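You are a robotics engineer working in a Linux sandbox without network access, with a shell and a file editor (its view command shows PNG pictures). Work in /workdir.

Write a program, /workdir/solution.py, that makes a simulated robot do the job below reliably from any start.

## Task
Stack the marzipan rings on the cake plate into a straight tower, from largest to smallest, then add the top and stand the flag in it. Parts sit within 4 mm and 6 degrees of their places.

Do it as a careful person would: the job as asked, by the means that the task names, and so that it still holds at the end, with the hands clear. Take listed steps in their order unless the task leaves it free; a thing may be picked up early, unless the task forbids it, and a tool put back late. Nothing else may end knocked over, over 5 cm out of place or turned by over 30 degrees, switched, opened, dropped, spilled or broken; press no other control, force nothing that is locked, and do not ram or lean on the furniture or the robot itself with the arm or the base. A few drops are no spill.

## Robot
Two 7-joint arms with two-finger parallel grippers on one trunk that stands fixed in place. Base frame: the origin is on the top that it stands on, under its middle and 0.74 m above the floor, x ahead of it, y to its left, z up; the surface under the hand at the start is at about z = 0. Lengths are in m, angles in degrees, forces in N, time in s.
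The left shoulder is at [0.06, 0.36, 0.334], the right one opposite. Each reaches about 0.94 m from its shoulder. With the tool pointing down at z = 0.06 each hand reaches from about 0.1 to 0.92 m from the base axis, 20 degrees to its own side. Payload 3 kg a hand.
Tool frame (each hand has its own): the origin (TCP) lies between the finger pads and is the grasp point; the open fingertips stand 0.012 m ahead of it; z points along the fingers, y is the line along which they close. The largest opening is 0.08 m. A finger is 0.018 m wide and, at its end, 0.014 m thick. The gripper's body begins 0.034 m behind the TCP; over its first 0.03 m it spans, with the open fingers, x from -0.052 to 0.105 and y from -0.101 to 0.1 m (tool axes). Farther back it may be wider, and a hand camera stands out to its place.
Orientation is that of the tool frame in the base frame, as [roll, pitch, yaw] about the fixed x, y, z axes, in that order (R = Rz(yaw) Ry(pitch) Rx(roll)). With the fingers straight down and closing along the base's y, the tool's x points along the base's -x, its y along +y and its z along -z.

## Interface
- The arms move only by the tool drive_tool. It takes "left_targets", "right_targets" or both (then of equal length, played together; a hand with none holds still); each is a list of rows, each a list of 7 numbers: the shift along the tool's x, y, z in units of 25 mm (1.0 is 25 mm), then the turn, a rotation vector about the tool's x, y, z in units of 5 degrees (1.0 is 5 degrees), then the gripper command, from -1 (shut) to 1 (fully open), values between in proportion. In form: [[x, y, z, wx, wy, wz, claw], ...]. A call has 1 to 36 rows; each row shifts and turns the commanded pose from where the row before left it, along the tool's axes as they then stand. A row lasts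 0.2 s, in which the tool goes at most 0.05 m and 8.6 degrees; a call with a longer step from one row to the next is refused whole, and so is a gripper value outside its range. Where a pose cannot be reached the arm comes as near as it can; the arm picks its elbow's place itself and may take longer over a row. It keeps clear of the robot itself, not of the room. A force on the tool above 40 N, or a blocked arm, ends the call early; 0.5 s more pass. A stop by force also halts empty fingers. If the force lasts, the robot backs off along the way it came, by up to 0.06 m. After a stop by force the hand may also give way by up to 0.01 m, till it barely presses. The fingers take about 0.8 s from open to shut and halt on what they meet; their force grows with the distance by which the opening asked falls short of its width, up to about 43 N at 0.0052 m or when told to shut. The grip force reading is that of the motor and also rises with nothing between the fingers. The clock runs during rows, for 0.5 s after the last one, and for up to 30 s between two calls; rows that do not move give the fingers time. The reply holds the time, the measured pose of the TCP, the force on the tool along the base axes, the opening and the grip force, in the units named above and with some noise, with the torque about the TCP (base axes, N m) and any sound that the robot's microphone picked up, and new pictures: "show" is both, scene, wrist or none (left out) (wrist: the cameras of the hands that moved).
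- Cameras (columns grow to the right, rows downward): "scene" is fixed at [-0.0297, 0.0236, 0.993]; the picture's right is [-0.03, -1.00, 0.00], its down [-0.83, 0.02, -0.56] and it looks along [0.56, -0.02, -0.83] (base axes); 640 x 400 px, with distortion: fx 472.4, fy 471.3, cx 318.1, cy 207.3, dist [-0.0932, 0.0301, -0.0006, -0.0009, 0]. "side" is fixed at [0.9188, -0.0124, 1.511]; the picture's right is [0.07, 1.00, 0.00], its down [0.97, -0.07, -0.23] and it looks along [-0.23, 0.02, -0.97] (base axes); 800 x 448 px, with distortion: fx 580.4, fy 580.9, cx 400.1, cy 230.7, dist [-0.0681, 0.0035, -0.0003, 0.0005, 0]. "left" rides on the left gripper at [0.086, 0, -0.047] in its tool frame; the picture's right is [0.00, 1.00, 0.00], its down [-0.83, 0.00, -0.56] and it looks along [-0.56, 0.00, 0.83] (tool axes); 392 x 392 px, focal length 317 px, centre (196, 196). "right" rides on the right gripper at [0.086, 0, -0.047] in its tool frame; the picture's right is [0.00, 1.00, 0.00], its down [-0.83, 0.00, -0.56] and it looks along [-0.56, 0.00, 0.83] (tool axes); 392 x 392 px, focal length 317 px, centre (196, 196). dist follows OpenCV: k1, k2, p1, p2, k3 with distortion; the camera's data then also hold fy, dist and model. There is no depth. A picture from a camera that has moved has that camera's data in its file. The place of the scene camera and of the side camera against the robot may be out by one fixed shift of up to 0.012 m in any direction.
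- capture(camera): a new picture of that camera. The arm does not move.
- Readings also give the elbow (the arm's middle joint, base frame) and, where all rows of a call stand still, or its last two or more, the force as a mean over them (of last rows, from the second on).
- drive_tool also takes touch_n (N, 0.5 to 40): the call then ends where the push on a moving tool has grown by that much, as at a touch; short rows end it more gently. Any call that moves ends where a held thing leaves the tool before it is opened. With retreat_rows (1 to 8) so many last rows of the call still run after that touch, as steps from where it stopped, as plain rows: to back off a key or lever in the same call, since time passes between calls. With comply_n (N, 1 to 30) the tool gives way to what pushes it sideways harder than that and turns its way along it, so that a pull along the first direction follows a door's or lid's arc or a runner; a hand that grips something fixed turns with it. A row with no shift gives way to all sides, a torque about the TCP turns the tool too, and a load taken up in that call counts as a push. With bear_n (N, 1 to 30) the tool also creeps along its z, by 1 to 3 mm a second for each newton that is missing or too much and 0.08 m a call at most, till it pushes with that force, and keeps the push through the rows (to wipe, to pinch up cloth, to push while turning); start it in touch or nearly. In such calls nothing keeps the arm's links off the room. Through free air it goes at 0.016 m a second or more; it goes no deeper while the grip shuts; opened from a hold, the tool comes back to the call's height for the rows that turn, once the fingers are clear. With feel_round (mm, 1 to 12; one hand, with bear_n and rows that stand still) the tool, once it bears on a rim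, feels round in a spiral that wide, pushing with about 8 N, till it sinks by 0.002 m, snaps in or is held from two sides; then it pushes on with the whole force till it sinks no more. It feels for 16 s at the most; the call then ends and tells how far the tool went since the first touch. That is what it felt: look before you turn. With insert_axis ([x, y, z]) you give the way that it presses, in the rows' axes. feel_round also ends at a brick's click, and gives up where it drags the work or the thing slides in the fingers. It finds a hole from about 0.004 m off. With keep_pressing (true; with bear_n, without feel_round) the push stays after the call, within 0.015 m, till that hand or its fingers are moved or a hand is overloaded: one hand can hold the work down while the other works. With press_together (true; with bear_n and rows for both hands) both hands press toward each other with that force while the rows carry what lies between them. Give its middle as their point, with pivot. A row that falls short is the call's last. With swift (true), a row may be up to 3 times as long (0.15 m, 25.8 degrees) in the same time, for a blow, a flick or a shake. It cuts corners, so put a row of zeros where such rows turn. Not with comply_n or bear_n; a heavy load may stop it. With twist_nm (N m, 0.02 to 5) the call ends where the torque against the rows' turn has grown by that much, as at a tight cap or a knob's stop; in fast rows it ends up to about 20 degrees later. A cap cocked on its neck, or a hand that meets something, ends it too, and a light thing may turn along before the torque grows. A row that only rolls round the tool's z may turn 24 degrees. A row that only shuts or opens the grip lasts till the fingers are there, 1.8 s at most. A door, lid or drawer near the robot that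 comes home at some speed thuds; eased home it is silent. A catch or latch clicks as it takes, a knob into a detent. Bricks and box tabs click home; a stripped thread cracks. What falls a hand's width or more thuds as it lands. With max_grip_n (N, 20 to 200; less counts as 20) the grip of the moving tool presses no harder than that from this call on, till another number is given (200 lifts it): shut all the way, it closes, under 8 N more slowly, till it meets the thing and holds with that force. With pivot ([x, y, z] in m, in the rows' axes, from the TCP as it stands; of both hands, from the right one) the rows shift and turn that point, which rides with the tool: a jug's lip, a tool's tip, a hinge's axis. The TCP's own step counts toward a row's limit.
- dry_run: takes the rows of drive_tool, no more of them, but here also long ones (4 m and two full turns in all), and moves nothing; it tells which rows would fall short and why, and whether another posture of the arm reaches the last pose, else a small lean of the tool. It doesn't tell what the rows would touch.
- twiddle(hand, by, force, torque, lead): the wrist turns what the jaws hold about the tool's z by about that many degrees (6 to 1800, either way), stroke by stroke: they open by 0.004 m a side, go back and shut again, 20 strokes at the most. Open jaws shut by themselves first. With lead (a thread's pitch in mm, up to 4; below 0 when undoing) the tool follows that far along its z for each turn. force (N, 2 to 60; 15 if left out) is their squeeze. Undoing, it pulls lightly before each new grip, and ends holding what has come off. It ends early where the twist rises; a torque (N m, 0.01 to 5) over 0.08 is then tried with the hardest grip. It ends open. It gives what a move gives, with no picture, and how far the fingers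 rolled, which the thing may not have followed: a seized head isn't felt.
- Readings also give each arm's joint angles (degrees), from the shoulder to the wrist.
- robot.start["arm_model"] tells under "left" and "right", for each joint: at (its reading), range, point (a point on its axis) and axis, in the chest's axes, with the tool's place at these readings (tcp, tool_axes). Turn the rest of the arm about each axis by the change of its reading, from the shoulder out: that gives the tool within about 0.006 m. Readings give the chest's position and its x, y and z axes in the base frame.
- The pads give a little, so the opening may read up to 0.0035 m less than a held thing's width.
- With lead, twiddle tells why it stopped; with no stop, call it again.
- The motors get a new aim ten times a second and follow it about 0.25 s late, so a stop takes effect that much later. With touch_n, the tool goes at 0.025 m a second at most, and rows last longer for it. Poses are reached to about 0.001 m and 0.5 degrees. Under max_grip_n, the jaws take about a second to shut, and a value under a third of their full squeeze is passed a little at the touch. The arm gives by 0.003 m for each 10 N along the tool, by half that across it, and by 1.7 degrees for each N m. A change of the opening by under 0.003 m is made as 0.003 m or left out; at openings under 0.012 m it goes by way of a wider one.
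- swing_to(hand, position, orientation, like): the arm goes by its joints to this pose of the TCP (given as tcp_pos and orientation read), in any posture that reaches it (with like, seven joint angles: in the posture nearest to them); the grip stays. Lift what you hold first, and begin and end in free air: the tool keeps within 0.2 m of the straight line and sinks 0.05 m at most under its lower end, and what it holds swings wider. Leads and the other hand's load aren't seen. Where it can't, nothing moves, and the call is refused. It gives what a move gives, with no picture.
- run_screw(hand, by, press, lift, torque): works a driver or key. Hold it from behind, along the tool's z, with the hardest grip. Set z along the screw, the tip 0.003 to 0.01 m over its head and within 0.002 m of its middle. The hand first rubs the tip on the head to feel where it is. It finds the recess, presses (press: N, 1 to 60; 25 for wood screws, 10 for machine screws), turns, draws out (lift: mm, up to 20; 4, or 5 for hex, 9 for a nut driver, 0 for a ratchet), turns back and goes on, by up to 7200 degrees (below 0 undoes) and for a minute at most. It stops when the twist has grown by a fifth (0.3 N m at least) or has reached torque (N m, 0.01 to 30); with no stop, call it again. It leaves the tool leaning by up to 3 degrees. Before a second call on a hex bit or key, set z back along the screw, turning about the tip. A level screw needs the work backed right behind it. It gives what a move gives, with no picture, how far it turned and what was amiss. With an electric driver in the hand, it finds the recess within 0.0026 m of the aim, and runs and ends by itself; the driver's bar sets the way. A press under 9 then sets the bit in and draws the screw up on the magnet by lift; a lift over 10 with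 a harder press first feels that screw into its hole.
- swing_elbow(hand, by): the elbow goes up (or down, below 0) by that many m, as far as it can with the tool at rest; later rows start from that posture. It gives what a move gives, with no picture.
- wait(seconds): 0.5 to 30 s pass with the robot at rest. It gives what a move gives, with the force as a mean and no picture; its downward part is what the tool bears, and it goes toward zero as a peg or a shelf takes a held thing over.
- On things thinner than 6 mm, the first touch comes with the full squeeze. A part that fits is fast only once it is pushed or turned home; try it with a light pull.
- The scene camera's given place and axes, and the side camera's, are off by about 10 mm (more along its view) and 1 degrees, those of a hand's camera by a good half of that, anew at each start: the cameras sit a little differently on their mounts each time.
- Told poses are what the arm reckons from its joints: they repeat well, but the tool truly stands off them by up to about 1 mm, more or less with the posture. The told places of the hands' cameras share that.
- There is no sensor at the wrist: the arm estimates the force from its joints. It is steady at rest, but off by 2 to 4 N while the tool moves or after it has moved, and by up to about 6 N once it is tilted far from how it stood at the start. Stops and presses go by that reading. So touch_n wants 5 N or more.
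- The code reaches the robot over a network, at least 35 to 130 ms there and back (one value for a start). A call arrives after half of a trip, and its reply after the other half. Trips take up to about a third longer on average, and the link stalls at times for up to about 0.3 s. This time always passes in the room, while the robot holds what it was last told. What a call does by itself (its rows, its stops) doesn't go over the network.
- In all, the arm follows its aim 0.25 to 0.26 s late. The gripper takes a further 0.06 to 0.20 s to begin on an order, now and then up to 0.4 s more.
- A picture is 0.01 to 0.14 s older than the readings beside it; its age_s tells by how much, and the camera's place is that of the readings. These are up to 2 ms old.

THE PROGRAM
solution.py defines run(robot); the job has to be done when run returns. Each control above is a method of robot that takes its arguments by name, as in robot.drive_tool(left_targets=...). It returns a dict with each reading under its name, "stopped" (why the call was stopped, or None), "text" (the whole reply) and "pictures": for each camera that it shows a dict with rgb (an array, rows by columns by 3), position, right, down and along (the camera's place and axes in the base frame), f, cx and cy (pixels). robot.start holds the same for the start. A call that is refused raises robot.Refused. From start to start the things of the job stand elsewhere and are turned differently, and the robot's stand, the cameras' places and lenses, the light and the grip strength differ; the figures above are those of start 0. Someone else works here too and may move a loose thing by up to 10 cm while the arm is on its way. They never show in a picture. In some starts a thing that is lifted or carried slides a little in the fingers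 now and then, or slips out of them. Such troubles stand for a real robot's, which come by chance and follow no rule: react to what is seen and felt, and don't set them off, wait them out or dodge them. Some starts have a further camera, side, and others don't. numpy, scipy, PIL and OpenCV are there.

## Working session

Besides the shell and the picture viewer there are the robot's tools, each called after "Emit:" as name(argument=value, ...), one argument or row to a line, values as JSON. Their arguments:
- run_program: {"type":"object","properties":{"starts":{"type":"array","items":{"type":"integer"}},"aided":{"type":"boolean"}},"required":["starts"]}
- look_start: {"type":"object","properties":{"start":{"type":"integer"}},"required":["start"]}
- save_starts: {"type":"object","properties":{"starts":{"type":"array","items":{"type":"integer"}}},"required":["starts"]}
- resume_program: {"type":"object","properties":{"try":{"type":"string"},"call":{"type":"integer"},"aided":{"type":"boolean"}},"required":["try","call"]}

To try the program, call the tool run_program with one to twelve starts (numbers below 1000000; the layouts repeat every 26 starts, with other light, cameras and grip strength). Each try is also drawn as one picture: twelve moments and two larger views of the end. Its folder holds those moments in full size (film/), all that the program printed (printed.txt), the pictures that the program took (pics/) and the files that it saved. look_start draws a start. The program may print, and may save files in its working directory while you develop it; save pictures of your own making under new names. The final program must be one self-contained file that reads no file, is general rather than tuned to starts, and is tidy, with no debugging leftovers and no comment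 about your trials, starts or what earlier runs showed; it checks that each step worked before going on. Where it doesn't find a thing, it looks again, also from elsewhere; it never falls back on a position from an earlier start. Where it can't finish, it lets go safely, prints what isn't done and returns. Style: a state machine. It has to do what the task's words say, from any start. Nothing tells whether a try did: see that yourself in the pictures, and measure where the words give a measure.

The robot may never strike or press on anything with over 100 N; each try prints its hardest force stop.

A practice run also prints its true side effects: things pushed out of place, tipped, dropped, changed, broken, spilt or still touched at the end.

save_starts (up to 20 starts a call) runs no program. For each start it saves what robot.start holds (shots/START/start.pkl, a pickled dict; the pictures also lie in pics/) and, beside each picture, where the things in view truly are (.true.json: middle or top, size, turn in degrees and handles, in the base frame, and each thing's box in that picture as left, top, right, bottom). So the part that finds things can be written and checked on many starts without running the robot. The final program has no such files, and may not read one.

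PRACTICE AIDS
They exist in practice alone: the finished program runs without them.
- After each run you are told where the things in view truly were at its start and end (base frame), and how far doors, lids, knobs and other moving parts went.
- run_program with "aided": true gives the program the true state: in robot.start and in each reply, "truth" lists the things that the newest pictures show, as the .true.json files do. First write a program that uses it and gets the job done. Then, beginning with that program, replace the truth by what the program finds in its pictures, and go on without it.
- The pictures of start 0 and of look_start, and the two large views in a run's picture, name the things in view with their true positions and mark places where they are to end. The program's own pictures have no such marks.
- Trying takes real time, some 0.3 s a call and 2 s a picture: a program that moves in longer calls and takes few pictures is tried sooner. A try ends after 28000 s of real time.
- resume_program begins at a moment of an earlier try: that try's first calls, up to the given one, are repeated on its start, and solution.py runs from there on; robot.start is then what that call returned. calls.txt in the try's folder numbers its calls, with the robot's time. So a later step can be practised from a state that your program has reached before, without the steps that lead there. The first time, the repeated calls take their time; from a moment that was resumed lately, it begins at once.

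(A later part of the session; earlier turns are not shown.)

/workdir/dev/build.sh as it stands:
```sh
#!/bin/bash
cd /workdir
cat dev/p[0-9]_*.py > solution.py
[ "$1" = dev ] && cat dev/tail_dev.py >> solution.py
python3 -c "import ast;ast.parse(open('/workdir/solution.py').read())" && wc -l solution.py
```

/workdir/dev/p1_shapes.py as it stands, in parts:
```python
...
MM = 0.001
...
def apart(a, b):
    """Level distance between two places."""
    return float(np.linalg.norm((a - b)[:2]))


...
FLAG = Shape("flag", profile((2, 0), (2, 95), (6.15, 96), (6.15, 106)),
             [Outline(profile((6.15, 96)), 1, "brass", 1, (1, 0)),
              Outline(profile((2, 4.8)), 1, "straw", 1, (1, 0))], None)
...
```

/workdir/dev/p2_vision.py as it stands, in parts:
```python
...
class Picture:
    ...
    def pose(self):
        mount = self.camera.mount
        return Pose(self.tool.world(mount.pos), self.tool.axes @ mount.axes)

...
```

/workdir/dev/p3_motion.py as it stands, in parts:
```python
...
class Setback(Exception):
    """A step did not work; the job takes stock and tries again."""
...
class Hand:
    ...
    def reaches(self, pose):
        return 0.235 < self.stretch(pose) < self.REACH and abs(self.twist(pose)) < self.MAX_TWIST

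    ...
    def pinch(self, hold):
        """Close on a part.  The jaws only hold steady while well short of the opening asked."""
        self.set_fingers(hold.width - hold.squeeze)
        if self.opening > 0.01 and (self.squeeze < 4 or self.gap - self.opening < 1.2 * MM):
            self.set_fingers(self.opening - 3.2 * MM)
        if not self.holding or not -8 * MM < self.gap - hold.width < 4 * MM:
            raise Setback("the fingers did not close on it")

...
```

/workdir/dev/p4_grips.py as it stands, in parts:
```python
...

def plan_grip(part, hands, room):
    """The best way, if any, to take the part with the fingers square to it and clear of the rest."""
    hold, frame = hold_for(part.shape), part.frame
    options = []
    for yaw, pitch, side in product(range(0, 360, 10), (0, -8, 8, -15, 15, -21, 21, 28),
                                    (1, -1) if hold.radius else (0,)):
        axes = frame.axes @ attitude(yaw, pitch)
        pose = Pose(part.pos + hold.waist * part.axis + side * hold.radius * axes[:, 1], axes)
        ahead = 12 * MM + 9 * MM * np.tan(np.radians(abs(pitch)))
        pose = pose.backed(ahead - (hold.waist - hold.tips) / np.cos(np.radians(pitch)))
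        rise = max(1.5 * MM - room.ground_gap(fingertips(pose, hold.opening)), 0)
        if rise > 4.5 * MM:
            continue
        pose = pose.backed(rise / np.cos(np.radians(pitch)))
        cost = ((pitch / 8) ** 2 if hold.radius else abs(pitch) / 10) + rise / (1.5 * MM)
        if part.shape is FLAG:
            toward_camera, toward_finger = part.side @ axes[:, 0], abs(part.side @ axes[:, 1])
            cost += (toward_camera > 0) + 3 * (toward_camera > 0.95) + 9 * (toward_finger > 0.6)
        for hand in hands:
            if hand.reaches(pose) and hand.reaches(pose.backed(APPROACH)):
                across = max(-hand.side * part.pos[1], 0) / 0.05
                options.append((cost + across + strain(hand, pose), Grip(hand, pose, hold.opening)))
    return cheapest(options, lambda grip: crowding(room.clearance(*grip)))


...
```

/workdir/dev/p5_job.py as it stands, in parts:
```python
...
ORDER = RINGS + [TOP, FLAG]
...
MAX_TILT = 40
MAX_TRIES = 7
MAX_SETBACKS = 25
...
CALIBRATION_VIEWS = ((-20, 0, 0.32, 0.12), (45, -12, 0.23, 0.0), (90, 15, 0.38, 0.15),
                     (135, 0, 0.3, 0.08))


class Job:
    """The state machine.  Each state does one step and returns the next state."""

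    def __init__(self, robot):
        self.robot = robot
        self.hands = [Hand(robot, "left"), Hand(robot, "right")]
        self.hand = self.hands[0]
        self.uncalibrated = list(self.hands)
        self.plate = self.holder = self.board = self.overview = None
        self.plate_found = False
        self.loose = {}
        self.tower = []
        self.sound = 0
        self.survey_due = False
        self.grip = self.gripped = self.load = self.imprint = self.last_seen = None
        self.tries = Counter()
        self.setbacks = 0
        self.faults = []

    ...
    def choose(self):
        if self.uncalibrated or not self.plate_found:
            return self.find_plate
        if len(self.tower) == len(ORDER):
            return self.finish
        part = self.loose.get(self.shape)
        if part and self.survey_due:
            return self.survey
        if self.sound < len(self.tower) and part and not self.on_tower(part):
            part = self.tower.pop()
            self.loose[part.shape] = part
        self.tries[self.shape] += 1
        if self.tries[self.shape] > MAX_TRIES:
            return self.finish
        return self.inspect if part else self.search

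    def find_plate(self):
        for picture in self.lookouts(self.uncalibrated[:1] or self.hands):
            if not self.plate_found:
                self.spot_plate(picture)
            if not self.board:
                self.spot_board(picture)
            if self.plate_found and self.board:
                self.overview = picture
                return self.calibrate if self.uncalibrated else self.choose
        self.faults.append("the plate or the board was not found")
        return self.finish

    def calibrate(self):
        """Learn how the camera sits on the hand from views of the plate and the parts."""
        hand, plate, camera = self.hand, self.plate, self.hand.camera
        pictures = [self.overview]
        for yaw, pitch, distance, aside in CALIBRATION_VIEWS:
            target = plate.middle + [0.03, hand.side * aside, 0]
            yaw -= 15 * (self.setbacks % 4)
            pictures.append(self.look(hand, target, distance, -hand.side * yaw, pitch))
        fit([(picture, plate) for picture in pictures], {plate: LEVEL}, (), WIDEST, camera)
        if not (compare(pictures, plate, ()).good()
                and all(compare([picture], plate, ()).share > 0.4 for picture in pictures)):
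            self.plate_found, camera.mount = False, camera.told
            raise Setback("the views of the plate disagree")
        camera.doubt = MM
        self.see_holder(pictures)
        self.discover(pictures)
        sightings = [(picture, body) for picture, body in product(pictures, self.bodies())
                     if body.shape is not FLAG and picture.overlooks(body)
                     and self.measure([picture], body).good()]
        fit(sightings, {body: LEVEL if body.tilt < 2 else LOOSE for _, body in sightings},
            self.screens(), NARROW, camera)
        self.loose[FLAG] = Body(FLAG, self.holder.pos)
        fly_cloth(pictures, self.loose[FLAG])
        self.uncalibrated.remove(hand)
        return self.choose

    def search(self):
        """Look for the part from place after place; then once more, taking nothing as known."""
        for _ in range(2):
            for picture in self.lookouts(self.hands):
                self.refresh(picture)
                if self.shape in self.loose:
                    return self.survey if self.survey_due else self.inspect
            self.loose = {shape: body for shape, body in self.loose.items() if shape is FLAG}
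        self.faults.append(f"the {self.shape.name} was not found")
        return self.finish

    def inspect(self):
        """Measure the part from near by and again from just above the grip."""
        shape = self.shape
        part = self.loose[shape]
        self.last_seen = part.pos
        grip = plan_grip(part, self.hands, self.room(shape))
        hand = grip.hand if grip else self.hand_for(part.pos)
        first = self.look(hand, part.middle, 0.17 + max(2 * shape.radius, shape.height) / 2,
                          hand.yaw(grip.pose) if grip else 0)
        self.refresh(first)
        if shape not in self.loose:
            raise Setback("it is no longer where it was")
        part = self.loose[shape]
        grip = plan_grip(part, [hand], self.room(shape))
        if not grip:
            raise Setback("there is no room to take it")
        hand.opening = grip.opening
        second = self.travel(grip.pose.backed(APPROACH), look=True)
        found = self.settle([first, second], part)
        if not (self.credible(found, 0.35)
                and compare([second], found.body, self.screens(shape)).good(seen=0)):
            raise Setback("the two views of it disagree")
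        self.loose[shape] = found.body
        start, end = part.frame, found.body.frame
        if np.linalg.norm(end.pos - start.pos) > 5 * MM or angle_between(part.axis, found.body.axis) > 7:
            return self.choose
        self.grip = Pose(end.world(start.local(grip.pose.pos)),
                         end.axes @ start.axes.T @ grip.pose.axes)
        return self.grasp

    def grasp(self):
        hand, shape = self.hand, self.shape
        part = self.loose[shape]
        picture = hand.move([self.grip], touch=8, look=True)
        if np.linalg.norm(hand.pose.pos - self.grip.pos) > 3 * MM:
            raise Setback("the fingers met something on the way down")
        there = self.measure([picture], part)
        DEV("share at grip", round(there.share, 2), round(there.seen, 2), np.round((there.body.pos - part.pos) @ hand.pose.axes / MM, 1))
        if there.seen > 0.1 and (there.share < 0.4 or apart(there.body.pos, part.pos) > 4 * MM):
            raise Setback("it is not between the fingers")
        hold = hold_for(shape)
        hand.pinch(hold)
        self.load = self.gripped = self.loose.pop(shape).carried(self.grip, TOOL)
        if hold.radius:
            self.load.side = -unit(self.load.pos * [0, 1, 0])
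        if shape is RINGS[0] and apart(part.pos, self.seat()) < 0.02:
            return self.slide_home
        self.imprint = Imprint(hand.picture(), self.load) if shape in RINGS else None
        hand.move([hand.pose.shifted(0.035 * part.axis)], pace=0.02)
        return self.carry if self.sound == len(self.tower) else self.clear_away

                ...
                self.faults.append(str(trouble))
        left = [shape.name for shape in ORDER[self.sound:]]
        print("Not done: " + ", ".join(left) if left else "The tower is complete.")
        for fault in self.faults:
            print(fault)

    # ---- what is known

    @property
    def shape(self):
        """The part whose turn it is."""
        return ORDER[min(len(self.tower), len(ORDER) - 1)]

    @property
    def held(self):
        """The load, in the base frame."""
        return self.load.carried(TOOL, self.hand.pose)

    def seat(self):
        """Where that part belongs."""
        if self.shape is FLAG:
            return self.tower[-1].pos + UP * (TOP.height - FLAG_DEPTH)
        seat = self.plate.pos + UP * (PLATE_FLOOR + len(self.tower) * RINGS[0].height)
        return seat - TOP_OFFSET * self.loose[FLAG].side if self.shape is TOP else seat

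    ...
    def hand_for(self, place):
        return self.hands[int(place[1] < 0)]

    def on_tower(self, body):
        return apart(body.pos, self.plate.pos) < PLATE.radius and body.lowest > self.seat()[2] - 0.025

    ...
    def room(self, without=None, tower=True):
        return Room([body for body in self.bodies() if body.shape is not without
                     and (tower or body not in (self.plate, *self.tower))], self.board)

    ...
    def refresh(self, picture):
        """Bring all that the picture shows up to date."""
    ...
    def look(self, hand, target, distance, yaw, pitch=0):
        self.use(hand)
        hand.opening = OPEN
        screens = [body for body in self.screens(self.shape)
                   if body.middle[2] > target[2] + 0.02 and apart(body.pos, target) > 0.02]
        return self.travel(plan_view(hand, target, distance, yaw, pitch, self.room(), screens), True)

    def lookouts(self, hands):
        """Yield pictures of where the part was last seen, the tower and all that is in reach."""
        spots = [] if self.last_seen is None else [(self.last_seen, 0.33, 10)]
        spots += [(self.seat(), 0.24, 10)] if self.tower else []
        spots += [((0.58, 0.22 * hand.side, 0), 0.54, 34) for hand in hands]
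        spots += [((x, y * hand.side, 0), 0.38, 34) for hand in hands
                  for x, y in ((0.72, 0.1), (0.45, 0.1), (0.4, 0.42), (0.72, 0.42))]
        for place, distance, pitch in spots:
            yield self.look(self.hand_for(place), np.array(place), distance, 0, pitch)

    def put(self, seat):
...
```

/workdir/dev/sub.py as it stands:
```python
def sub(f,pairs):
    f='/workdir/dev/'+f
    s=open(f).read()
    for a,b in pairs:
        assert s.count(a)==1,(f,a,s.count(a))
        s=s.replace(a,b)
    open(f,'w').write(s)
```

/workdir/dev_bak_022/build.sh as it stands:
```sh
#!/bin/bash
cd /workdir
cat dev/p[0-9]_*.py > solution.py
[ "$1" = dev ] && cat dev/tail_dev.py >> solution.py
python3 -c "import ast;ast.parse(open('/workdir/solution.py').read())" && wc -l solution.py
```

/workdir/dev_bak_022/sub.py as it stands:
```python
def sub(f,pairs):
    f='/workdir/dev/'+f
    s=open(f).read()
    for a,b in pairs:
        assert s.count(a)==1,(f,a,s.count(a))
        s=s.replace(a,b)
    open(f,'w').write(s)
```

```bash
cd /workdir/dev && cp -r /workdir/dev /workdir/dev_bak_025 && cat > _e.py <<'E'
from sub import sub
sub('p5_job.py',[
("MAX_TRIES = 7","MAX_TRIES = 10"),
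("""        self.plate = self.holder = self.board = self.overview = None
        self.plate_found = False
        self.loose = {}
""","""        self.plate = self.holder = self.board = None
        self.plate_found = False
        self.loose = {}
        self.sought_in_vain = set()
"""),
("""        self.tries = Counter()
""","""        self.blocked_grips = []
        self.tries = Counter()
"""),
("""        if self.uncalibrated or not self.plate_found:
            return self.find_plate
        if len(self.tower) == len(ORDER):
            return self.finish
        part = self.loose.get(self.shape)
        if part and self.survey_due:
            return self.survey
        if self.sound < len(self.tower) and part and not self.on_tower(part):
            part = self.tower.pop()
            self.loose[part.shape] = part
        self.tries[self.shape] += 1
        if self.tries[self.shape] > MAX_TRIES:
            return self.finish
        return self.inspect if part else self.search

    def find_plate(self):
        for picture in self.lookouts(self.uncalibrated[:1] or self.hands):
""","""        if not self.plate_found:
            return self.find_plate
        if self.uncalibrated:
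            return self.calibrate
        if len(self.tower) == len(ORDER):
            return self.finish
        if self.missing:
            return self.search
        if self.survey_due:
            return self.survey
        if self.sound < len(self.tower) and not self.on_tower(self.loose[self.shape]):
            part = self.tower.pop()
            self.loose[part.shape] = part
        self.tries[self.shape] += 1
        return self.inspect if self.tries[self.shape] <= MAX_TRIES else self.finish

    def find_plate(self):
        for picture in self.lookouts():
"""),
("""                self.overview = picture
                return self.calibrate if self.uncalibrated else self.choose
""","""                return self.choose
"""),
("""        hand, plate, camera = self.hand, self.plate, self.hand.camera
        pictures = [self.overview]
""","""        hand, plate = self.uncalibrated[0], self.plate
        camera = hand.camera
        pictures = [self.look(hand, *overview(plate.pos[1] + 0.21 * hand.side))]
"""),
("""        \"\"\"Look for the part from place after place; then once more, taking nothing as known.\"\"\"
        for _ in range(2):
            for picture in self.lookouts(self.hands):
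                self.refresh(picture)
                if self.shape in self.loose:
                    return self.survey if self.survey_due else self.inspect
            self.loose""","""        \"\"\"Look for the missing parts from place after place; if need be, for all of them anew.\"\"\"
        for _ in range(2):
            for picture in self.lookouts():
                self.refresh(picture)
                if not self.missing:
                    return self.choose
            if self.shape in self.loose:
                self.sought_in_vain.update(self.missing)
                return self.choose
            self.loose"""),
("""        grip = plan_grip(part, self.hands, self.room(shape))
""","""        grip = plan_grip(part, self.hands, self.room(shape), self.blocked_grips)
"""),
("""        if shape not in self.loose:
            raise Setback("it is no longer where it was")
        part = self.loose[shape]
        grip = plan_grip(part, [hand], self.room(shape))
""","""        if self.missing:
            raise Setback(f"the {self.missing[0].name} is no longer where it was")
        part = self.loose[shape]
        grip = plan_grip(part, [hand], self.room(shape), self.blocked_grips)
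"""),
("""> 3 * MM:
            raise Setback("the fingers met something on the way down")
""","""> 3 * MM:
            self.blocked_grips.append(self.grip)
            raise Setback("the fingers met something on the way down")
"""),
("""        hand.pinch(hold)
""","""        hand.pinch(hold)
        self.blocked_grips = []
"""),
("""    @property
    def held(self):""","""    @property
    def missing(self):
        \"\"\"The parts to be looked for: the next one, and those that might be in its way.\"\"\"
        return [shape for shape in ORDER[len(self.tower):] if shape not in self.loose
                and (shape is self.shape or shape not in self.sought_in_vain)]

    @property
    def held(self):"""),
("""    def lookouts(self, hands):
        \"\"\"Yield pictures of where the part was last seen, the tower and all that is in reach.\"\"\"
        spots = [] if self.last_seen is None else [(self.last_seen, 0.33, 10)]
        spots += [(self.seat(), 0.24, 10)] if self.tower else []
        spots += [((0.58, 0.22 * hand.side, 0), 0.54, 34) for hand in hands]
        spots += [((x, y * hand.side, 0), 0.38, 34) for hand in hands
                  for x, y in ((0.72, 0.1), (0.45, 0.1), (0.4, 0.42), (0.72, 0.42))]
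        for place, distance, pitch in spots:
            yield self.look(self.hand_for(place), np.array(place), distance, 0, pitch)
""","""    def lookouts(self):
        \"\"\"Yield pictures of where the part was last seen, the tower and all that is in reach.\"\"\"
        views = [] if self.last_seen is None else [View(self.last_seen, 0.33, 0, 10)]
        views += [View(self.seat(), 0.24, 0, 10)] if self.tower else []
        views += [overview(y) for y in (0, 0.25, -0.25)]
        views += [View(np.array([x, y * side, 0]), 0.38, 0, 34) for side in (-1, 1)
                  for x, y in ((0.72, 0.42), (0.4, 0.42), (0.45, 0.1), (0.72, 0.1))]
        for view in views:
            yield self.look(self.hand_for(view.target), *view)
"""),
("""                     (135, 0, 0.3, 0.08))

""","""                     (135, 0, 0.3, 0.08))

View = namedtuple("View", "target distance yaw pitch")


def overview(y):
    \"\"\"The widest view straight down that an arm reaches.\"\"\"
    return View(np.array([0.58, y, 0]), 0.54, 0, 34)

"""),
])
sub('p4_grips.py',[
("""def plan_grip(part, hands, room):
    \"\"\"The best way, if any, to take the part with the fingers square to it and clear of the rest.\"\"\"
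""","""def plan_grip(part, hands, room, blocked):
    \"\"\"The best way, if any, to take the part: square to it, clear of the rest, not as blocked.\"\"\"
"""),
("""        if part.shape is FLAG:
            toward_camera""","""        cost += 8 * sum(apart(pose.pos, other.pos) < 0.04
                        and abs(axes[:, 1] @ other.axes[:, 1]) > 0.75 for other in blocked)
        if part.shape is FLAG:
            toward_camera"""),
])
E
python3 _e.py && ./build.sh dev
```

```text
1713 solution.py
```

```bash
cd /workdir/dev && cat > _e.py <<'E'
from sub import sub
sub('p5_job.py',[
("""        if not self.plate_found:
            return self.find_plate
""","""        if not (self.plate_found and self.board):
            return self.find_plate
""")])
E
python3 _e.py && ./build.sh dev; cd ..; for r in runs/01[3-9]* runs/02[0-3]*; do s=$(grep -h "slipped" $r/printed.txt 2>/dev/null | cut -d: -f1 | tr '\n' ','); [ -n "$s" ] && echo $r $s; done
```

```text
1713 solution.py
runs/022_start49 125 mm ring,105 mm ring,75 mm ring,65 mm ring,
runs/022_start50 145 mm ring,top,
runs/022_start51 145 mm ring,135 mm ring,115 mm ring,
runs/022_start52 95 mm ring,85 mm ring,85 mm ring,75 mm ring,
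runs/022_start53 135 mm ring,105 mm ring,85 mm ring,65 mm ring,
runs/022_start54 145 mm ring,125 mm ring,95 mm ring,95 mm ring,
```

Emit:
run_program(
  starts=[64,66,67,68,69,70,71,72,73,74,75,76],
  aided=true,
)

```text
start 64: the program ran to its end; ended at 228 s after 41 calls; force stops 0; side effects: none; picture: runs/026_start64/film.png
truly, at the start (base frame, m): blue-rimmed cake plate middle [0.624, 0.017, 0.02], turned 89.0 degrees; marzipan ring middle [0.516, -0.342, 0.02], turned -84.0 degrees; marzipan ring middle [0.581, 0.202, 0.02], turned 89.0 degrees; marzipan ring middle [0.757, -0.389, 0.02], turned -98.0 degrees; marzipan ring middle [0.579, 0.409, 0.02], turned 7.0 degrees; marzipan ring middle [0.657, -0.183, 0.02], turned 104.0 degrees; marzipan ring middle [0.831, 0.424, 0.018], turned -83.0 degrees; marzipan ring middle [0.796, -0.216, 0.02], turned 74.0 degrees; marzipan ring middle [0.747, 0.245, 0.02], turned 89.0 degrees; marzipan ring middle [0.793, -0.11, 0.02], turned 89.0 degrees; marzipan ring middle [0.732, 0.462, 0.015], turned -100.0 degrees; marzipan top middle [0.812, -0.031, 0.024], turned 144.0 degrees; cake flag middle [0.795, 0.086, 0.064], turned 89.0 degrees; ring cake leaflet middle [0.333, 0.067, 0.133], turned 79.0 degrees
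truly, at the end (base frame, m): blue-rimmed cake plate middle [0.624, 0.017, 0.02], turned 89.0 degrees; marzipan ring middle [0.516, -0.342, 0.02], turned -84.0 degrees; marzipan ring middle [0.581, 0.202, 0.02], turned 89.0 degrees; marzipan ring middle [0.757, -0.389, 0.02], turned -98.0 degrees; marzipan ring middle [0.579, 0.409, 0.02], turned 7.0 degrees; marzipan ring middle [0.657, -0.183, 0.02], turned 104.0 degrees; marzipan ring middle [0.831, 0.424, 0.018], turned -83.0 degrees; marzipan ring middle [0.796, -0.216, 0.02], turned 74.0 degrees; marzipan ring middle [0.747, 0.245, 0.02], turned 89.0 degrees; marzipan ring middle [0.793, -0.11, 0.02], turned 89.0 degrees; marzipan ring middle [0.732, 0.462, 0.015], turned -100.0 degrees; marzipan top middle [0.812, -0.031, 0.024], turned 144.0 degrees; cake flag middle [0.795, 0.086, 0.064], turned 89.0 degrees
Not done: 145 mm ring, 135 mm ring, 125 mm ring, 115 mm ring, 105 mm ring, 95 mm ring, 85 mm ring, 75 mm ring, 65 mm ring, 55 mm ring, top, flag
the 145 mm ring was not found

start 66: the program ran to its end; ended at 411 s after 172 calls; force stops 0; side effects: none; picture: runs/026_start66/film.png
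truly, at the start (base frame, m): blue-rimmed cake plate middle [0.523, -0.065, 0.02], turned 92.0 degrees; marzipan ring middle [0.462, -0.398, 0.02], turned -177.0 degrees; marzipan ring middle [0.471, 0.118, 0.02], turned 92.0 degrees; marzipan ring middle [0.699, -0.433, 0.02], turned -152.0 degrees; marzipan ring middle [0.398, 0.328, 0.018], turned -89.0 degrees; marzipan ring middle [0.475, -0.247, 0.02], turned 92.0 degrees; marzipan ring middle [0.668, 0.348, 0.02], turned 178.0 degrees; marzipan ring middle [0.63, -0.266, 0.02], turned 92.0 degrees; marzipan ring middle [0.605, 0.215, 0.02], turned -68.0 degrees; marzipan ring middle [0.736, -0.283, 0.02], turned -74.0 degrees; marzipan ring middle [0.723, 0.203, 0.02], turned 69.0 degrees; marzipan top middle [0.747, 0.099, 0.019], turned -171.0 degrees; cake flag middle [0.69, 0.012, 0.064], turned 92.0 degrees; cake board middle [0.568, -0.063, 0.013], turned 92.0 degrees
truly, at the end (base frame, m): blue-rimmed cake plate middle [0.523, -0.065, 0.02], turned 92.0 degrees; marzipan ring middle [0.523, -0.065, 0.031], turned -177.0 degrees; marzipan ring middle [0.522, -0.064, 0.048], turned 62.0 degrees; marzipan ring middle [0.523, -0.065, 0.065], turned -152.0 degrees; marzipan ring middle [0.522, -0.064, 0.082], turned -104.0 degrees; marzipan ring middle [0.522, -0.064, 0.099], turned 92.0 degrees; marzipan ring middle [0.523, -0.066, 0.116], turned 178.0 degrees; marzipan ring middle [0.523, -0.065, 0.133], turned 91.0 degrees; marzipan ring middle [0.522, -0.065, 0.15], turned -69.0 degrees; marzipan ring middle [0.523, -0.065, 0.167], turned -74.0 degrees; marzipan ring middle [0.524, -0.065, 0.184], turned 69.0 degrees; marzipan top middle [0.524, -0.065, 0.205], turned 159.0 degrees; cake flag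 middle [0.523, -0.042, 0.248], turned 93.0 degrees
The tower is complete.

start 67: the program ran to its end; ended at 422 s after 174 calls; force stops 0; side effects: none; picture: runs/026_start67/film.png
truly, at the start (base frame, m): blue-rimmed cake plate middle [0.526, 0.062, 0.02], turned 90.0 degrees; marzipan ring middle [0.404, -0.297, 0.02], turned 20.0 degrees; marzipan ring middle [0.482, 0.247, 0.02], turned 90.0 degrees; marzipan ring middle [0.64, -0.36, 0.02], turned -4.0 degrees; marzipan ring middle [0.457, 0.453, 0.02], turned 14.0 degrees; marzipan ring middle [0.49, -0.114, 0.02], turned 63.0 degrees; marzipan ring middle [0.625, 0.403, 0.02], turned -160.0 degrees; marzipan ring middle [0.679, -0.187, 0.02], turned -46.0 degrees; marzipan ring middle [0.648, 0.291, 0.02], turned 90.0 degrees; marzipan ring middle [0.696, -0.064, 0.02], turned 90.0 degrees; marzipan ring middle [0.747, 0.295, 0.018], turned -7.0 degrees; marzipan top middle [0.703, 0.02, 0.024], turned -13.0 degrees; cake flag middle [0.697, 0.132, 0.064], turned 90.0 degrees; ring cake leaflet middle [0.265, 0.156, 0.133], turned 90.0 degrees; cake board middle [0.571, 0.061, 0.013], turned 90.0 degrees
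truly, at the end (base frame, m): blue-rimmed cake plate middle [0.526, 0.062, 0.02], turned 90.0 degrees; marzipan ring middle [0.527, 0.063, 0.031], turned 20.0 degrees; marzipan ring middle [0.527, 0.063, 0.048], turned 90.0 degrees; marzipan ring middle [0.528, 0.062, 0.065], turned -5.0 degrees; marzipan ring middle [0.528, 0.062, 0.082], turned 14.0 degrees; marzipan ring middle [0.527, 0.062, 0.099], turned 63.0 degrees; marzipan ring middle [0.527, 0.062, 0.116], turned -160.0 degrees; marzipan ring middle [0.527, 0.059, 0.133], turned -47.0 degrees; marzipan ring middle [0.527, 0.059, 0.15], turned 88.0 degrees; marzipan ring middle [0.527, 0.059, 0.167], turned 88.0 degrees; marzipan ring middle [0.527, 0.062, 0.184], turned -9.0 degrees; marzipan top middle [0.526, 0.061, 0.205], turned -13.0 degrees; cake flag middle [0.526, 0.085, 0.248], turned 91.0 degrees
truly, parts that move: settle lid turns from 0 (shut) to 97 (open) degrees: -0 at the start, -0 to -0 on the way, -0 at the end
105 mm ring: the two views of it disagree
The tower is complete.

start 68: the program ran to its end; ended at 428 s after 173 calls; force stops 0; side effects: none; picture: runs/026_start68/film.png
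truly, at the start (base frame, m): blue-rimmed cake plate middle [0.47, 0.055, 0.02], turned 90.0 degrees; marzipan ring middle [0.422, -0.337, 0.02], turned 64.0 degrees; marzipan ring middle [0.437, 0.268, 0.02], turned 84.0 degrees; marzipan ring middle [0.627, -0.381, 0.018], turned 112.0 degrees; marzipan ring middle [0.392, 0.487, 0.019], turned 15.0 degrees; marzipan ring middle [0.403, -0.137, 0.02], turned 46.0 degrees; marzipan ring middle [0.6, 0.493, 0.018], turned 90.0 degrees; marzipan ring middle [0.57, -0.15, 0.02], turned 90.0 degrees; marzipan ring middle [0.661, 0.283, 0.02], turned 39.0 degrees; marzipan ring middle [0.669, -0.139, 0.02], turned -6.0 degrees; marzipan ring middle [0.625, 0.19, 0.02], turned 90.0 degrees; marzipan top middle [0.695, -0.054, 0.02], turned -154.0 degrees; cake flag middle [0.64, 0.126, 0.064], turned 90.0 degrees; cake board middle [0.515, 0.055, 0.013], turned 90.0 degrees; ring cake leaflet middle [0.22, 0.055, 0.133], turned 90.0 degrees
truly, at the end (base frame, m): blue-rimmed cake plate middle [0.47, 0.055, 0.02], turned 90.0 degrees; marzipan ring middle [0.47, 0.056, 0.031], turned 64.0 degrees; marzipan ring middle [0.47, 0.055, 0.048], turned 84.0 degrees; marzipan ring middle [0.471, 0.055, 0.065], turned 112.0 degrees; marzipan ring middle [0.47, 0.055, 0.082], turned 0.0 degrees; marzipan ring middle [0.469, 0.055, 0.099], turned 46.0 degrees; marzipan ring middle [0.469, 0.056, 0.116], turned 92.0 degrees; marzipan ring middle [0.47, 0.054, 0.133], turned 91.0 degrees; marzipan ring middle [0.47, 0.055, 0.15], turned 39.0 degrees; marzipan ring middle [0.469, 0.054, 0.167], turned -6.0 degrees; marzipan ring middle [0.47, 0.055, 0.184], turned 90.0 degrees; marzipan top middle [0.47, 0.053, 0.205], turned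 -139.0 degrees; cake flag middle [0.47, 0.076, 0.248], turned 90.0 degrees
The tower is complete.

start 69: the program ran to its end; ended at 407 s after 172 calls; force stops 0; side effects: none; picture: runs/026_start69/film.png
truly, at the start (base frame, m): blue-rimmed cake plate middle [0.52, -0.003, 0.02], turned 88.0 degrees; marzipan ring middle [0.398, -0.355, 0.02], turned -79.0 degrees; marzipan ring middle [0.48, 0.183, 0.02], turned 88.0 degrees; marzipan ring middle [0.628, -0.406, 0.02], turned 91.0 degrees; marzipan ring middle [0.474, 0.416, 0.02], turned 174.0 degrees; marzipan ring middle [0.474, -0.199, 0.02], turned 91.0 degrees; marzipan ring middle [0.634, 0.36, 0.02], turned 53.0 degrees; marzipan ring middle [0.614, -0.211, 0.02], turned 88.0 degrees; marzipan ring middle [0.609, 0.219, 0.02], turned -179.0 degrees; marzipan ring middle [0.686, -0.133, 0.02], turned 88.0 degrees; marzipan ring middle [0.708, 0.245, 0.02], turned -7.0 degrees; marzipan top middle [0.648, 0.125, 0.024], turned -18.0 degrees; cake flag middle [0.692, 0.063, 0.064], turned 88.0 degrees; cake board middle [0.565, -0.004, 0.013], turned 88.0 degrees
truly, at the end (base frame, m): blue-rimmed cake plate middle [0.52, -0.003, 0.02], turned 88.0 degrees; marzipan ring middle [0.52, -0.003, 0.031], turned -80.0 degrees; marzipan ring middle [0.52, -0.004, 0.048], turned 89.0 degrees; marzipan ring middle [0.52, -0.003, 0.065], turned 91.0 degrees; marzipan ring middle [0.521, -0.003, 0.082], turned 174.0 degrees; marzipan ring middle [0.52, -0.003, 0.099], turned 92.0 degrees; marzipan ring middle [0.519, -0.003, 0.116], turned 52.0 degrees; marzipan ring middle [0.519, -0.003, 0.133], turned 90.0 degrees; marzipan ring middle [0.52, -0.003, 0.15], turned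 179.0 degrees; marzipan ring middle [0.52, -0.003, 0.167], turned 88.0 degrees; marzipan ring middle [0.52, -0.003, 0.184], turned -7.0 degrees; marzipan top middle [0.52, -0.004, 0.205], turned -18.0 degrees; cake flag middle [0.52, 0.02, 0.248], turned 88.0 degrees
truly, parts that move: gift tray left inner wall turns from 90 (shut) to 0 (open) degrees: -0 at the start, -0 to -0 on the way, -0 at the end; settle lid turns from 0 (shut) to 97 (open) degrees: -0 at the start, -0 to -0 on the way, -0 at the end
105 mm ring: the two views of it disagree
The tower is complete.

start 70: the program ran to its end; ended at 445 s after 174 calls; force stops 0; side effects: none; picture: runs/026_start70/film.png
truly, at the start (base frame, m): blue-rimmed cake plate middle [0.473, -0.012, 0.02], turned 90.0 degrees; marzipan ring middle [0.401, -0.359, 0.02], turned -175.0 degrees; marzipan ring middle [0.426, 0.173, 0.02], turned 90.0 degrees; marzipan ring middle [0.586, -0.444, 0.019], turned 10.0 degrees; marzipan ring middle [0.458, 0.412, 0.02], turned 154.0 degrees; marzipan ring middle [0.419, -0.192, 0.02], turned 90.0 degrees; marzipan ring middle [0.623, 0.427, 0.018], turned 155.0 degrees; marzipan ring middle [0.562, -0.273, 0.02], turned 156.0 degrees; marzipan ring middle [0.673, 0.24, 0.02], turned 21.0 degrees; marzipan ring middle [0.679, -0.182, 0.02], turned -115.0 degrees; marzipan ring middle [0.692, 0.127, 0.018], turned -93.0 degrees; marzipan top middle [0.644, -0.014, 0.024], turned -172.0 degrees; cake flag middle [0.642, 0.061, 0.064], turned 90.0 degrees; cake board middle [0.518, -0.011, 0.013], turned 90.0 degrees
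truly, at the end (base frame, m): blue-rimmed cake plate middle [0.473, -0.012, 0.02], turned 90.0 degrees; marzipan ring middle [0.473, -0.011, 0.031], turned -175.0 degrees; marzipan ring middle [0.473, -0.012, 0.048], turned 60.0 degrees; marzipan ring middle [0.472, -0.012, 0.065], turned 10.0 degrees; marzipan ring middle [0.471, -0.012, 0.082], turned 154.0 degrees; marzipan ring middle [0.472, -0.012, 0.099], turned 90.0 degrees; marzipan ring middle [0.473, -0.012, 0.116], turned 155.0 degrees; marzipan ring middle [0.473, -0.012, 0.133], turned 155.0 degrees; marzipan ring middle [0.473, -0.012, 0.15], turned 20.0 degrees; marzipan ring middle [0.473, -0.012, 0.167], turned -115.0 degrees; marzipan ring middle [0.472, -0.011, 0.184], turned -124.0 degrees; marzipan top middle [0.471, -0.012, 0.205], turned -173.0 degrees; cake flag middle [0.472, 0.011, 0.248], turned 90.0 degrees
105 mm ring: the two views of it disagree
The tower is complete.

start 71: the program ran to its end; ended at 421 s after 175 calls; force stops 0; side effects: none; picture: runs/026_start71/film.png
truly, at the start (base frame, m): blue-rimmed cake plate middle [0.473, 0.014, 0.02], turned 88.0 degrees; marzipan ring middle [0.337, -0.341, 0.019], turned 169.0 degrees; marzipan ring middle [0.434, 0.201, 0.02], turned 88.0 degrees; marzipan ring middle [0.569, -0.405, 0.02], turned 178.0 degrees; marzipan ring middle [0.369, 0.406, 0.02], turned -164.0 degrees; marzipan ring middle [0.413, -0.164, 0.02], turned 88.0 degrees; marzipan ring middle [0.56, 0.386, 0.02], turned -87.0 degrees; marzipan ring middle [0.567, -0.193, 0.02], turned 88.0 degrees; marzipan ring middle [0.681, 0.245, 0.02], turned -81.0 degrees; marzipan ring middle [0.679, -0.233, 0.02], turned -15.0 degrees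; marzipan ring middle [0.666, 0.367, 0.02], turned 130.0 degrees; marzipan top middle [0.669, -0.059, 0.024], turned -154.0 degrees; cake flag middle [0.645, 0.08, 0.064], turned 88.0 degrees; cake board middle [0.518, 0.013, 0.013], turned 88.0 degrees
truly, at the end (base frame, m): blue-rimmed cake plate middle [0.473, 0.014, 0.02], turned 88.0 degrees; marzipan ring middle [0.473, 0.014, 0.031], turned 139.0 degrees; marzipan ring middle [0.472, 0.013, 0.048], turned 103.0 degrees; marzipan ring middle [0.473, 0.013, 0.065], turned 176.0 degrees; marzipan ring middle [0.472, 0.014, 0.082], turned -164.0 degrees; marzipan ring middle [0.473, 0.014, 0.099], turned 89.0 degrees; marzipan ring middle [0.473, 0.014, 0.116], turned -87.0 degrees; marzipan ring middle [0.473, 0.014, 0.133], turned 88.0 degrees; marzipan ring middle [0.473, 0.015, 0.15], turned -83.0 degrees; marzipan ring middle [0.473, 0.012, 0.167], turned -15.0 degrees; marzipan ring middle [0.473, 0.015, 0.184], turned 129.0 degrees; marzipan top middle [0.473, 0.011, 0.205], turned -155.0 degrees; cake flag middle [0.474, 0.034, 0.248], turned 88.0 degrees
truly, parts that move: settle lid turns from 0 (shut) to 97 (open) degrees: -0 at the start, -0 to -0 on the way, -0 at the end
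105 mm ring: the two views of it disagree
The tower is complete.

start 72: the program ran to its end; ended at 413 s after 171 calls; force stops 0; side effects: none; picture: runs/026_start72/film.png
truly, at the start (base frame, m): blue-rimmed cake plate middle [0.469, 0.055, 0.02], turned 91.0 degrees; marzipan ring middle [0.386, -0.281, 0.02], turned -4.0 degrees; marzipan ring middle [0.422, 0.24, 0.02], turned 91.0 degrees; marzipan ring middle [0.623, -0.355, 0.02], turned -176.0 degrees; marzipan ring middle [0.351, 0.411, 0.02], turned -90.0 degrees; marzipan ring middle [0.416, -0.125, 0.02], turned 91.0 degrees; marzipan ring middle [0.539, 0.377, 0.02], turned 88.0 degrees; marzipan ring middle [0.677, -0.201, 0.02], turned 64.0 degrees; marzipan ring middle [0.548, 0.239, 0.02], turned 95.0 degrees; marzipan ring middle [0.573, -0.141, 0.02], turned -180.0 degrees; marzipan ring middle [0.69, 0.307, 0.017], turned -31.0 degrees; marzipan top middle [0.699, 0.028, 0.019], turned -162.0 degrees; cake flag middle [0.639, 0.128, 0.064], turned 91.0 degrees; cake board middle [0.514, 0.056, 0.013], turned 91.0 degrees; ring cake leaflet middle [0.2, 0.028, 0.133], turned 92.0 degrees
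truly, at the end (base frame, m): blue-rimmed cake plate middle [0.469, 0.055, 0.02], turned 91.0 degrees; marzipan ring middle [0.47, 0.055, 0.031], turned -4.0 degrees; marzipan ring middle [0.47, 0.055, 0.048], turned 106.0 degrees; marzipan ring middle [0.47, 0.055, 0.065], turned -176.0 degrees; marzipan ring middle [0.469, 0.056, 0.082], turned -106.0 degrees; marzipan ring middle [0.47, 0.056, 0.099], turned 90.0 degrees; marzipan ring middle [0.469, 0.056, 0.116], turned 88.0 degrees; marzipan ring middle [0.47, 0.055, 0.133], turned 64.0 degrees; marzipan ring middle [0.468, 0.056, 0.15], turned 95.0 degrees; marzipan ring middle [0.469, 0.054, 0.167], turned 180.0 degrees; marzipan ring middle [0.468, 0.056, 0.184], turned -60.0 degrees; marzipan top middle [0.469, 0.055, 0.205], turned -180.0 degrees; cake flag middle [0.469, 0.078, 0.248], turned 91.0 degrees
The tower is complete.

start 73: the program ran to its end; ended at 255 s after 94 calls; force stops 0; side effects: none; picture: runs/026_start73/film.png
truly, at the start (base frame, m): blue-rimmed cake plate middle [0.48, 0.004, 0.02], turned 89.0 degrees; marzipan ring middle [0.392, -0.349, 0.02], turned -154.0 degrees; marzipan ring middle [0.437, 0.189, 0.02], turned 89.0 degrees; marzipan ring middle [0.606, -0.373, 0.02], turned 77.0 degrees; marzipan ring middle [0.345, 0.356, 0.017], turned 78.0 degrees; marzipan ring middle [0.423, -0.176, 0.02], turned 89.0 degrees; marzipan ring middle [0.54, 0.401, 0.02], turned -90.0 degrees; marzipan ring middle [0.578, -0.202, 0.02], turned 89.0 degrees; marzipan ring middle [0.609, 0.277, 0.02], turned 168.0 degrees; marzipan ring middle [0.682, -0.193, 0.02], turned 158.0 degrees; marzipan ring middle [0.66, -0.084, 0.02], turned 176.0 degrees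; marzipan top middle [0.664, -0.009, 0.024], turned 150.0 degrees; cake flag middle [0.65, 0.073, 0.064], turned 89.0 degrees; cake board middle [0.525, 0.003, 0.013], turned 89.0 degrees
truly, at the end (base frame, m): blue-rimmed cake plate middle [0.48, 0.004, 0.02], turned 89.0 degrees; marzipan ring middle [0.479, 0.004, 0.031], turned -155.0 degrees; marzipan ring middle [0.479, 0.004, 0.048], turned 104.0 degrees; marzipan ring middle [0.479, 0.003, 0.065], turned 75.0 degrees; marzipan ring middle [0.53, -0.009, 0.074], turned 72.0 degrees; marzipan ring middle [0.423, -0.176, 0.02], turned 89.0 degrees; marzipan ring middle [0.54, 0.401, 0.02], turned -90.0 degrees; marzipan ring middle [0.578, -0.202, 0.02], turned 89.0 degrees; marzipan ring middle [0.609, 0.277, 0.02], turned 168.0 degrees; marzipan ring middle [0.682, -0.193, 0.02], turned 158.0 degrees; marzipan ring middle [0.66, -0.084, 0.02], turned 176.0 degrees; marzipan top middle [0.664, -0.009, 0.024], turned 150.0 degrees; cake flag middle [0.65, 0.073, 0.064], turned 89.0 degrees
truly, parts that move: settle lid turns from 0 (shut) to 97 (open) degrees: -0 at the start, -0 to -0 on the way, -0 at the end
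115 mm ring: it slipped out of the fingers
115 mm ring: the two views of it disagree
115 mm ring: the two views of it disagree
115 mm ring: the two views of it disagree
115 mm ring: the two views of it disagree
115 mm ring: the two views of it disagree
115 mm ring: the two views of it disagree
115 mm ring: the two views of it disagree
115 mm ring: the two views of it disagree
115 mm ring: the two views of it disagree
Not done: 115 mm ring, 105 mm ring, 95 mm ring, 85 mm ring, 75 mm ring, 65 mm ring, 55 mm ring, top, flag

start 74: the program ran to its end; ended at 388 s after 165 calls; force stops 0; side effects: none; picture: runs/026_start74/film.png
truly, at the start (base frame, m): blue-rimmed cake plate middle [0.474, -0.064, 0.02], turned 88.0 degrees; marzipan ring middle [0.419, -0.453, 0.02], turned 104.0 degrees; marzipan ring middle [0.435, 0.122, 0.02], turned 88.0 degrees; marzipan ring middle [0.636, -0.464, 0.02], turned -34.0 degrees; marzipan ring middle [0.431, 0.363, 0.02], turned -82.0 degrees; marzipan ring middle [0.413, -0.242, 0.02], turned 88.0 degrees; marzipan ring middle [0.634, 0.335, 0.02], turned -17.0 degrees; marzipan ring middle [0.534, -0.241, 0.02], turned 95.0 degrees; marzipan ring middle [0.601, 0.162, 0.02], turned 88.0 degrees; marzipan ring middle [0.687, -0.198, 0.019], turned 1.0 degrees; marzipan ring middle [0.633, 0.066, 0.02], turned 88.0 degrees; marzipan top middle [0.698, -0.114, 0.02], turned 130.0 degrees; cake flag middle [0.646, 0.002, 0.064], turned 88.0 degrees; cake board middle [0.519, -0.065, 0.013], turned 88.0 degrees
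truly, at the end (base frame, m): blue-rimmed cake plate middle [0.474, -0.064, 0.02], turned 88.0 degrees; marzipan ring middle [0.474, -0.065, 0.031], turned 105.0 degrees; marzipan ring middle [0.473, -0.065, 0.048], turned 59.0 degrees; marzipan ring middle [0.474, -0.064, 0.065], turned -34.0 degrees; marzipan ring middle [0.474, -0.064, 0.082], turned -81.0 degrees; marzipan ring middle [0.474, -0.063, 0.099], turned 87.0 degrees; marzipan ring middle [0.473, -0.065, 0.116], turned -18.0 degrees; marzipan ring middle [0.475, -0.065, 0.133], turned 95.0 degrees; marzipan ring middle [0.475, -0.065, 0.15], turned -130.0 degrees; marzipan ring middle [0.687, -0.198, 0.019], turned 1.0 degrees; marzipan ring middle [0.633, 0.066, 0.02], turned 88.0 degrees; marzipan top middle [0.698, -0.114, 0.02], turned 130.0 degrees; cake flag middle [0.646, 0.002, 0.064], turned 88.0 degrees
truly, parts that move: settle lid turns from 0 (shut) to 97 (open) degrees: -0 at the start, -0 to -0 on the way, -0 at the end
105 mm ring: the two views of it disagree
75 mm ring: it slipped out of the fingers
75 mm ring: 0.2 mm and 0.9 degrees off
75 mm ring: the two views of it disagree
75 mm ring: the two views of it disagree
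75 mm ring: the two views of it disagree
75 mm ring: the two views of it disagree
75 mm ring: 1.6 mm and 1.9 degrees off
Not done: 75 mm ring, 65 mm ring, 55 mm ring, top, flag

start 75: the program ran to its end; ended at 759 s after 315 calls; force stops 0; side effects: none; picture: runs/026_start75/film.png
truly, at the start (base frame, m): blue-rimmed cake plate middle [0.463, 0.035, 0.02], turned 89.0 degrees; marzipan ring middle [0.393, -0.329, 0.02], turned 165.0 degrees; marzipan ring middle [0.433, 0.268, 0.02], turned -77.0 degrees; marzipan ring middle [0.638, -0.303, 0.02], turned -3.0 degrees; marzipan ring middle [0.458, 0.468, 0.019], turned 36.0 degrees; marzipan ring middle [0.406, -0.144, 0.02], turned 89.0 degrees; marzipan ring middle [0.648, 0.395, 0.02], turned -9.0 degrees; marzipan ring middle [0.56, -0.171, 0.02], turned 89.0 degrees; marzipan ring middle [0.658, 0.278, 0.02], turned -98.0 degrees; marzipan ring middle [0.654, -0.106, 0.02], turned 10.0 degrees; marzipan ring middle [0.564, 0.246, 0.02], turned -13.0 degrees; marzipan top middle [0.627, 0.034, 0.024], turned 40.0 degrees; cake flag middle [0.634, 0.104, 0.064], turned 89.0 degrees; cake board middle [0.508, 0.035, 0.013], turned 89.0 degrees; ring cake leaflet middle [0.183, 0.003, 0.133], turned 85.0 degrees
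truly, at the end (base frame, m): blue-rimmed cake plate middle [0.463, 0.035, 0.02], turned 89.0 degrees; marzipan ring middle [0.463, 0.036, 0.031], turned 163.0 degrees; marzipan ring middle [0.465, 0.037, 0.048], turned -79.0 degrees; marzipan ring middle [0.463, 0.036, 0.065], turned -3.0 degrees; marzipan ring middle [0.463, 0.038, 0.082], turned 38.0 degrees; marzipan ring middle [0.463, 0.036, 0.099], turned 88.0 degrees; marzipan ring middle [0.463, 0.038, 0.116], turned -11.0 degrees; marzipan ring middle [0.463, 0.035, 0.133], turned 90.0 degrees; marzipan ring middle [0.464, 0.038, 0.15], turned -102.0 degrees; marzipan ring middle [0.462, 0.035, 0.167], turned 10.0 degrees; marzipan ring middle [0.467, 0.038, 0.184], turned -15.0 degrees; marzipan top middle [0.462, 0.038, 0.205], turned 35.0 degrees; cake flag middle [0.634, 0.104, 0.064], turned 89.0 degrees
truly, parts that move: settle lid turns from 0 (shut) to 97 (open) degrees: -0 at the start, -0 to -0 on the way, -0 at the end
145 mm ring: it slipped out of the fingers
135 mm ring: 2.3 mm and 0.2 degrees off
135 mm ring: 2.9 mm and 0.2 degrees off
135 mm ring: 3.2 mm and 0.3 degrees off
95 mm ring: 2.7 mm and 0.1 degrees off
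75 mm ring: 2.5 mm and 0.0 degrees off
top: the two views of it disagree
top: the two views of it disagree
top: the two views of it disagree
top: it has shifted too far in the fingers
top: has moved, 4.2 mm off
top: the two views of it disagree
top: 3.1 mm and 1.8 degrees off
top: the two views of it disagree
55 mm ring: has moved, 4.0 mm off
Not done: 55 mm ring, top, flag

start 76: the program ran to its end; ended at 443 s after 184 calls; force stops 0; side effects: none; picture: runs/026_start76/film.png
truly, at the start (base frame, m): blue-rimmed cake plate middle [0.471, 0.015, 0.02], turned 90.0 degrees; marzipan ring middle [0.445, -0.401, 0.02], turned 176.0 degrees; marzipan ring middle [0.426, 0.2, 0.02], turned 90.0 degrees; marzipan ring middle [0.633, -0.396, 0.02], turned -114.0 degrees; marzipan ring middle [0.326, 0.39, 0.016], turned -81.0 degrees; marzipan ring middle [0.448, -0.16, 0.02], turned -72.0 degrees; marzipan ring middle [0.592, 0.447, 0.019], turned 153.0 degrees; marzipan ring middle [0.595, -0.24, 0.02], turned -2.0 degrees; marzipan ring middle [0.589, 0.212, 0.02], turned 176.0 degrees; marzipan ring middle [0.671, -0.086, 0.02], turned 123.0 degrees; marzipan ring middle [0.684, 0.209, 0.02], turned -128.0 degrees; marzipan top middle [0.618, 0.002, 0.024], turned -85.0 degrees; cake flag middle [0.641, 0.085, 0.064], turned 90.0 degrees; cake board middle [0.516, 0.015, 0.013], turned 90.0 degrees
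truly, at the end (base frame, m): blue-rimmed cake plate middle [0.471, 0.015, 0.02], turned 90.0 degrees; marzipan ring middle [0.471, 0.015, 0.031], turned 176.0 degrees; marzipan ring middle [0.471, 0.015, 0.048], turned 105.0 degrees; marzipan ring middle [0.47, 0.015, 0.065], turned -114.0 degrees; marzipan ring middle [0.471, 0.015, 0.082], turned -81.0 degrees; marzipan ring middle [0.47, 0.016, 0.099], turned -72.0 degrees; marzipan ring middle [0.471, 0.014, 0.116], turned 138.0 degrees; marzipan ring middle [0.47, 0.015, 0.133], turned -2.0 degrees; marzipan ring middle [0.471, 0.015, 0.15], turned 177.0 degrees; marzipan ring middle [0.47, 0.015, 0.167], turned 123.0 degrees; marzipan ring middle [0.47, 0.015, 0.184], turned -128.0 degrees; marzipan top middle [0.471, 0.014, 0.205], turned -85.0 degrees; cake flag middle [0.472, 0.038, 0.248], turned 89.0 degrees
truly, parts that move: settle lid turns from 0 (shut) to 97 (open) degrees: -0 at the start, -0 to -0 on the way, -0 at the end
135 mm ring: 2.2 mm and 0.2 degrees off
The tower is complete.
```

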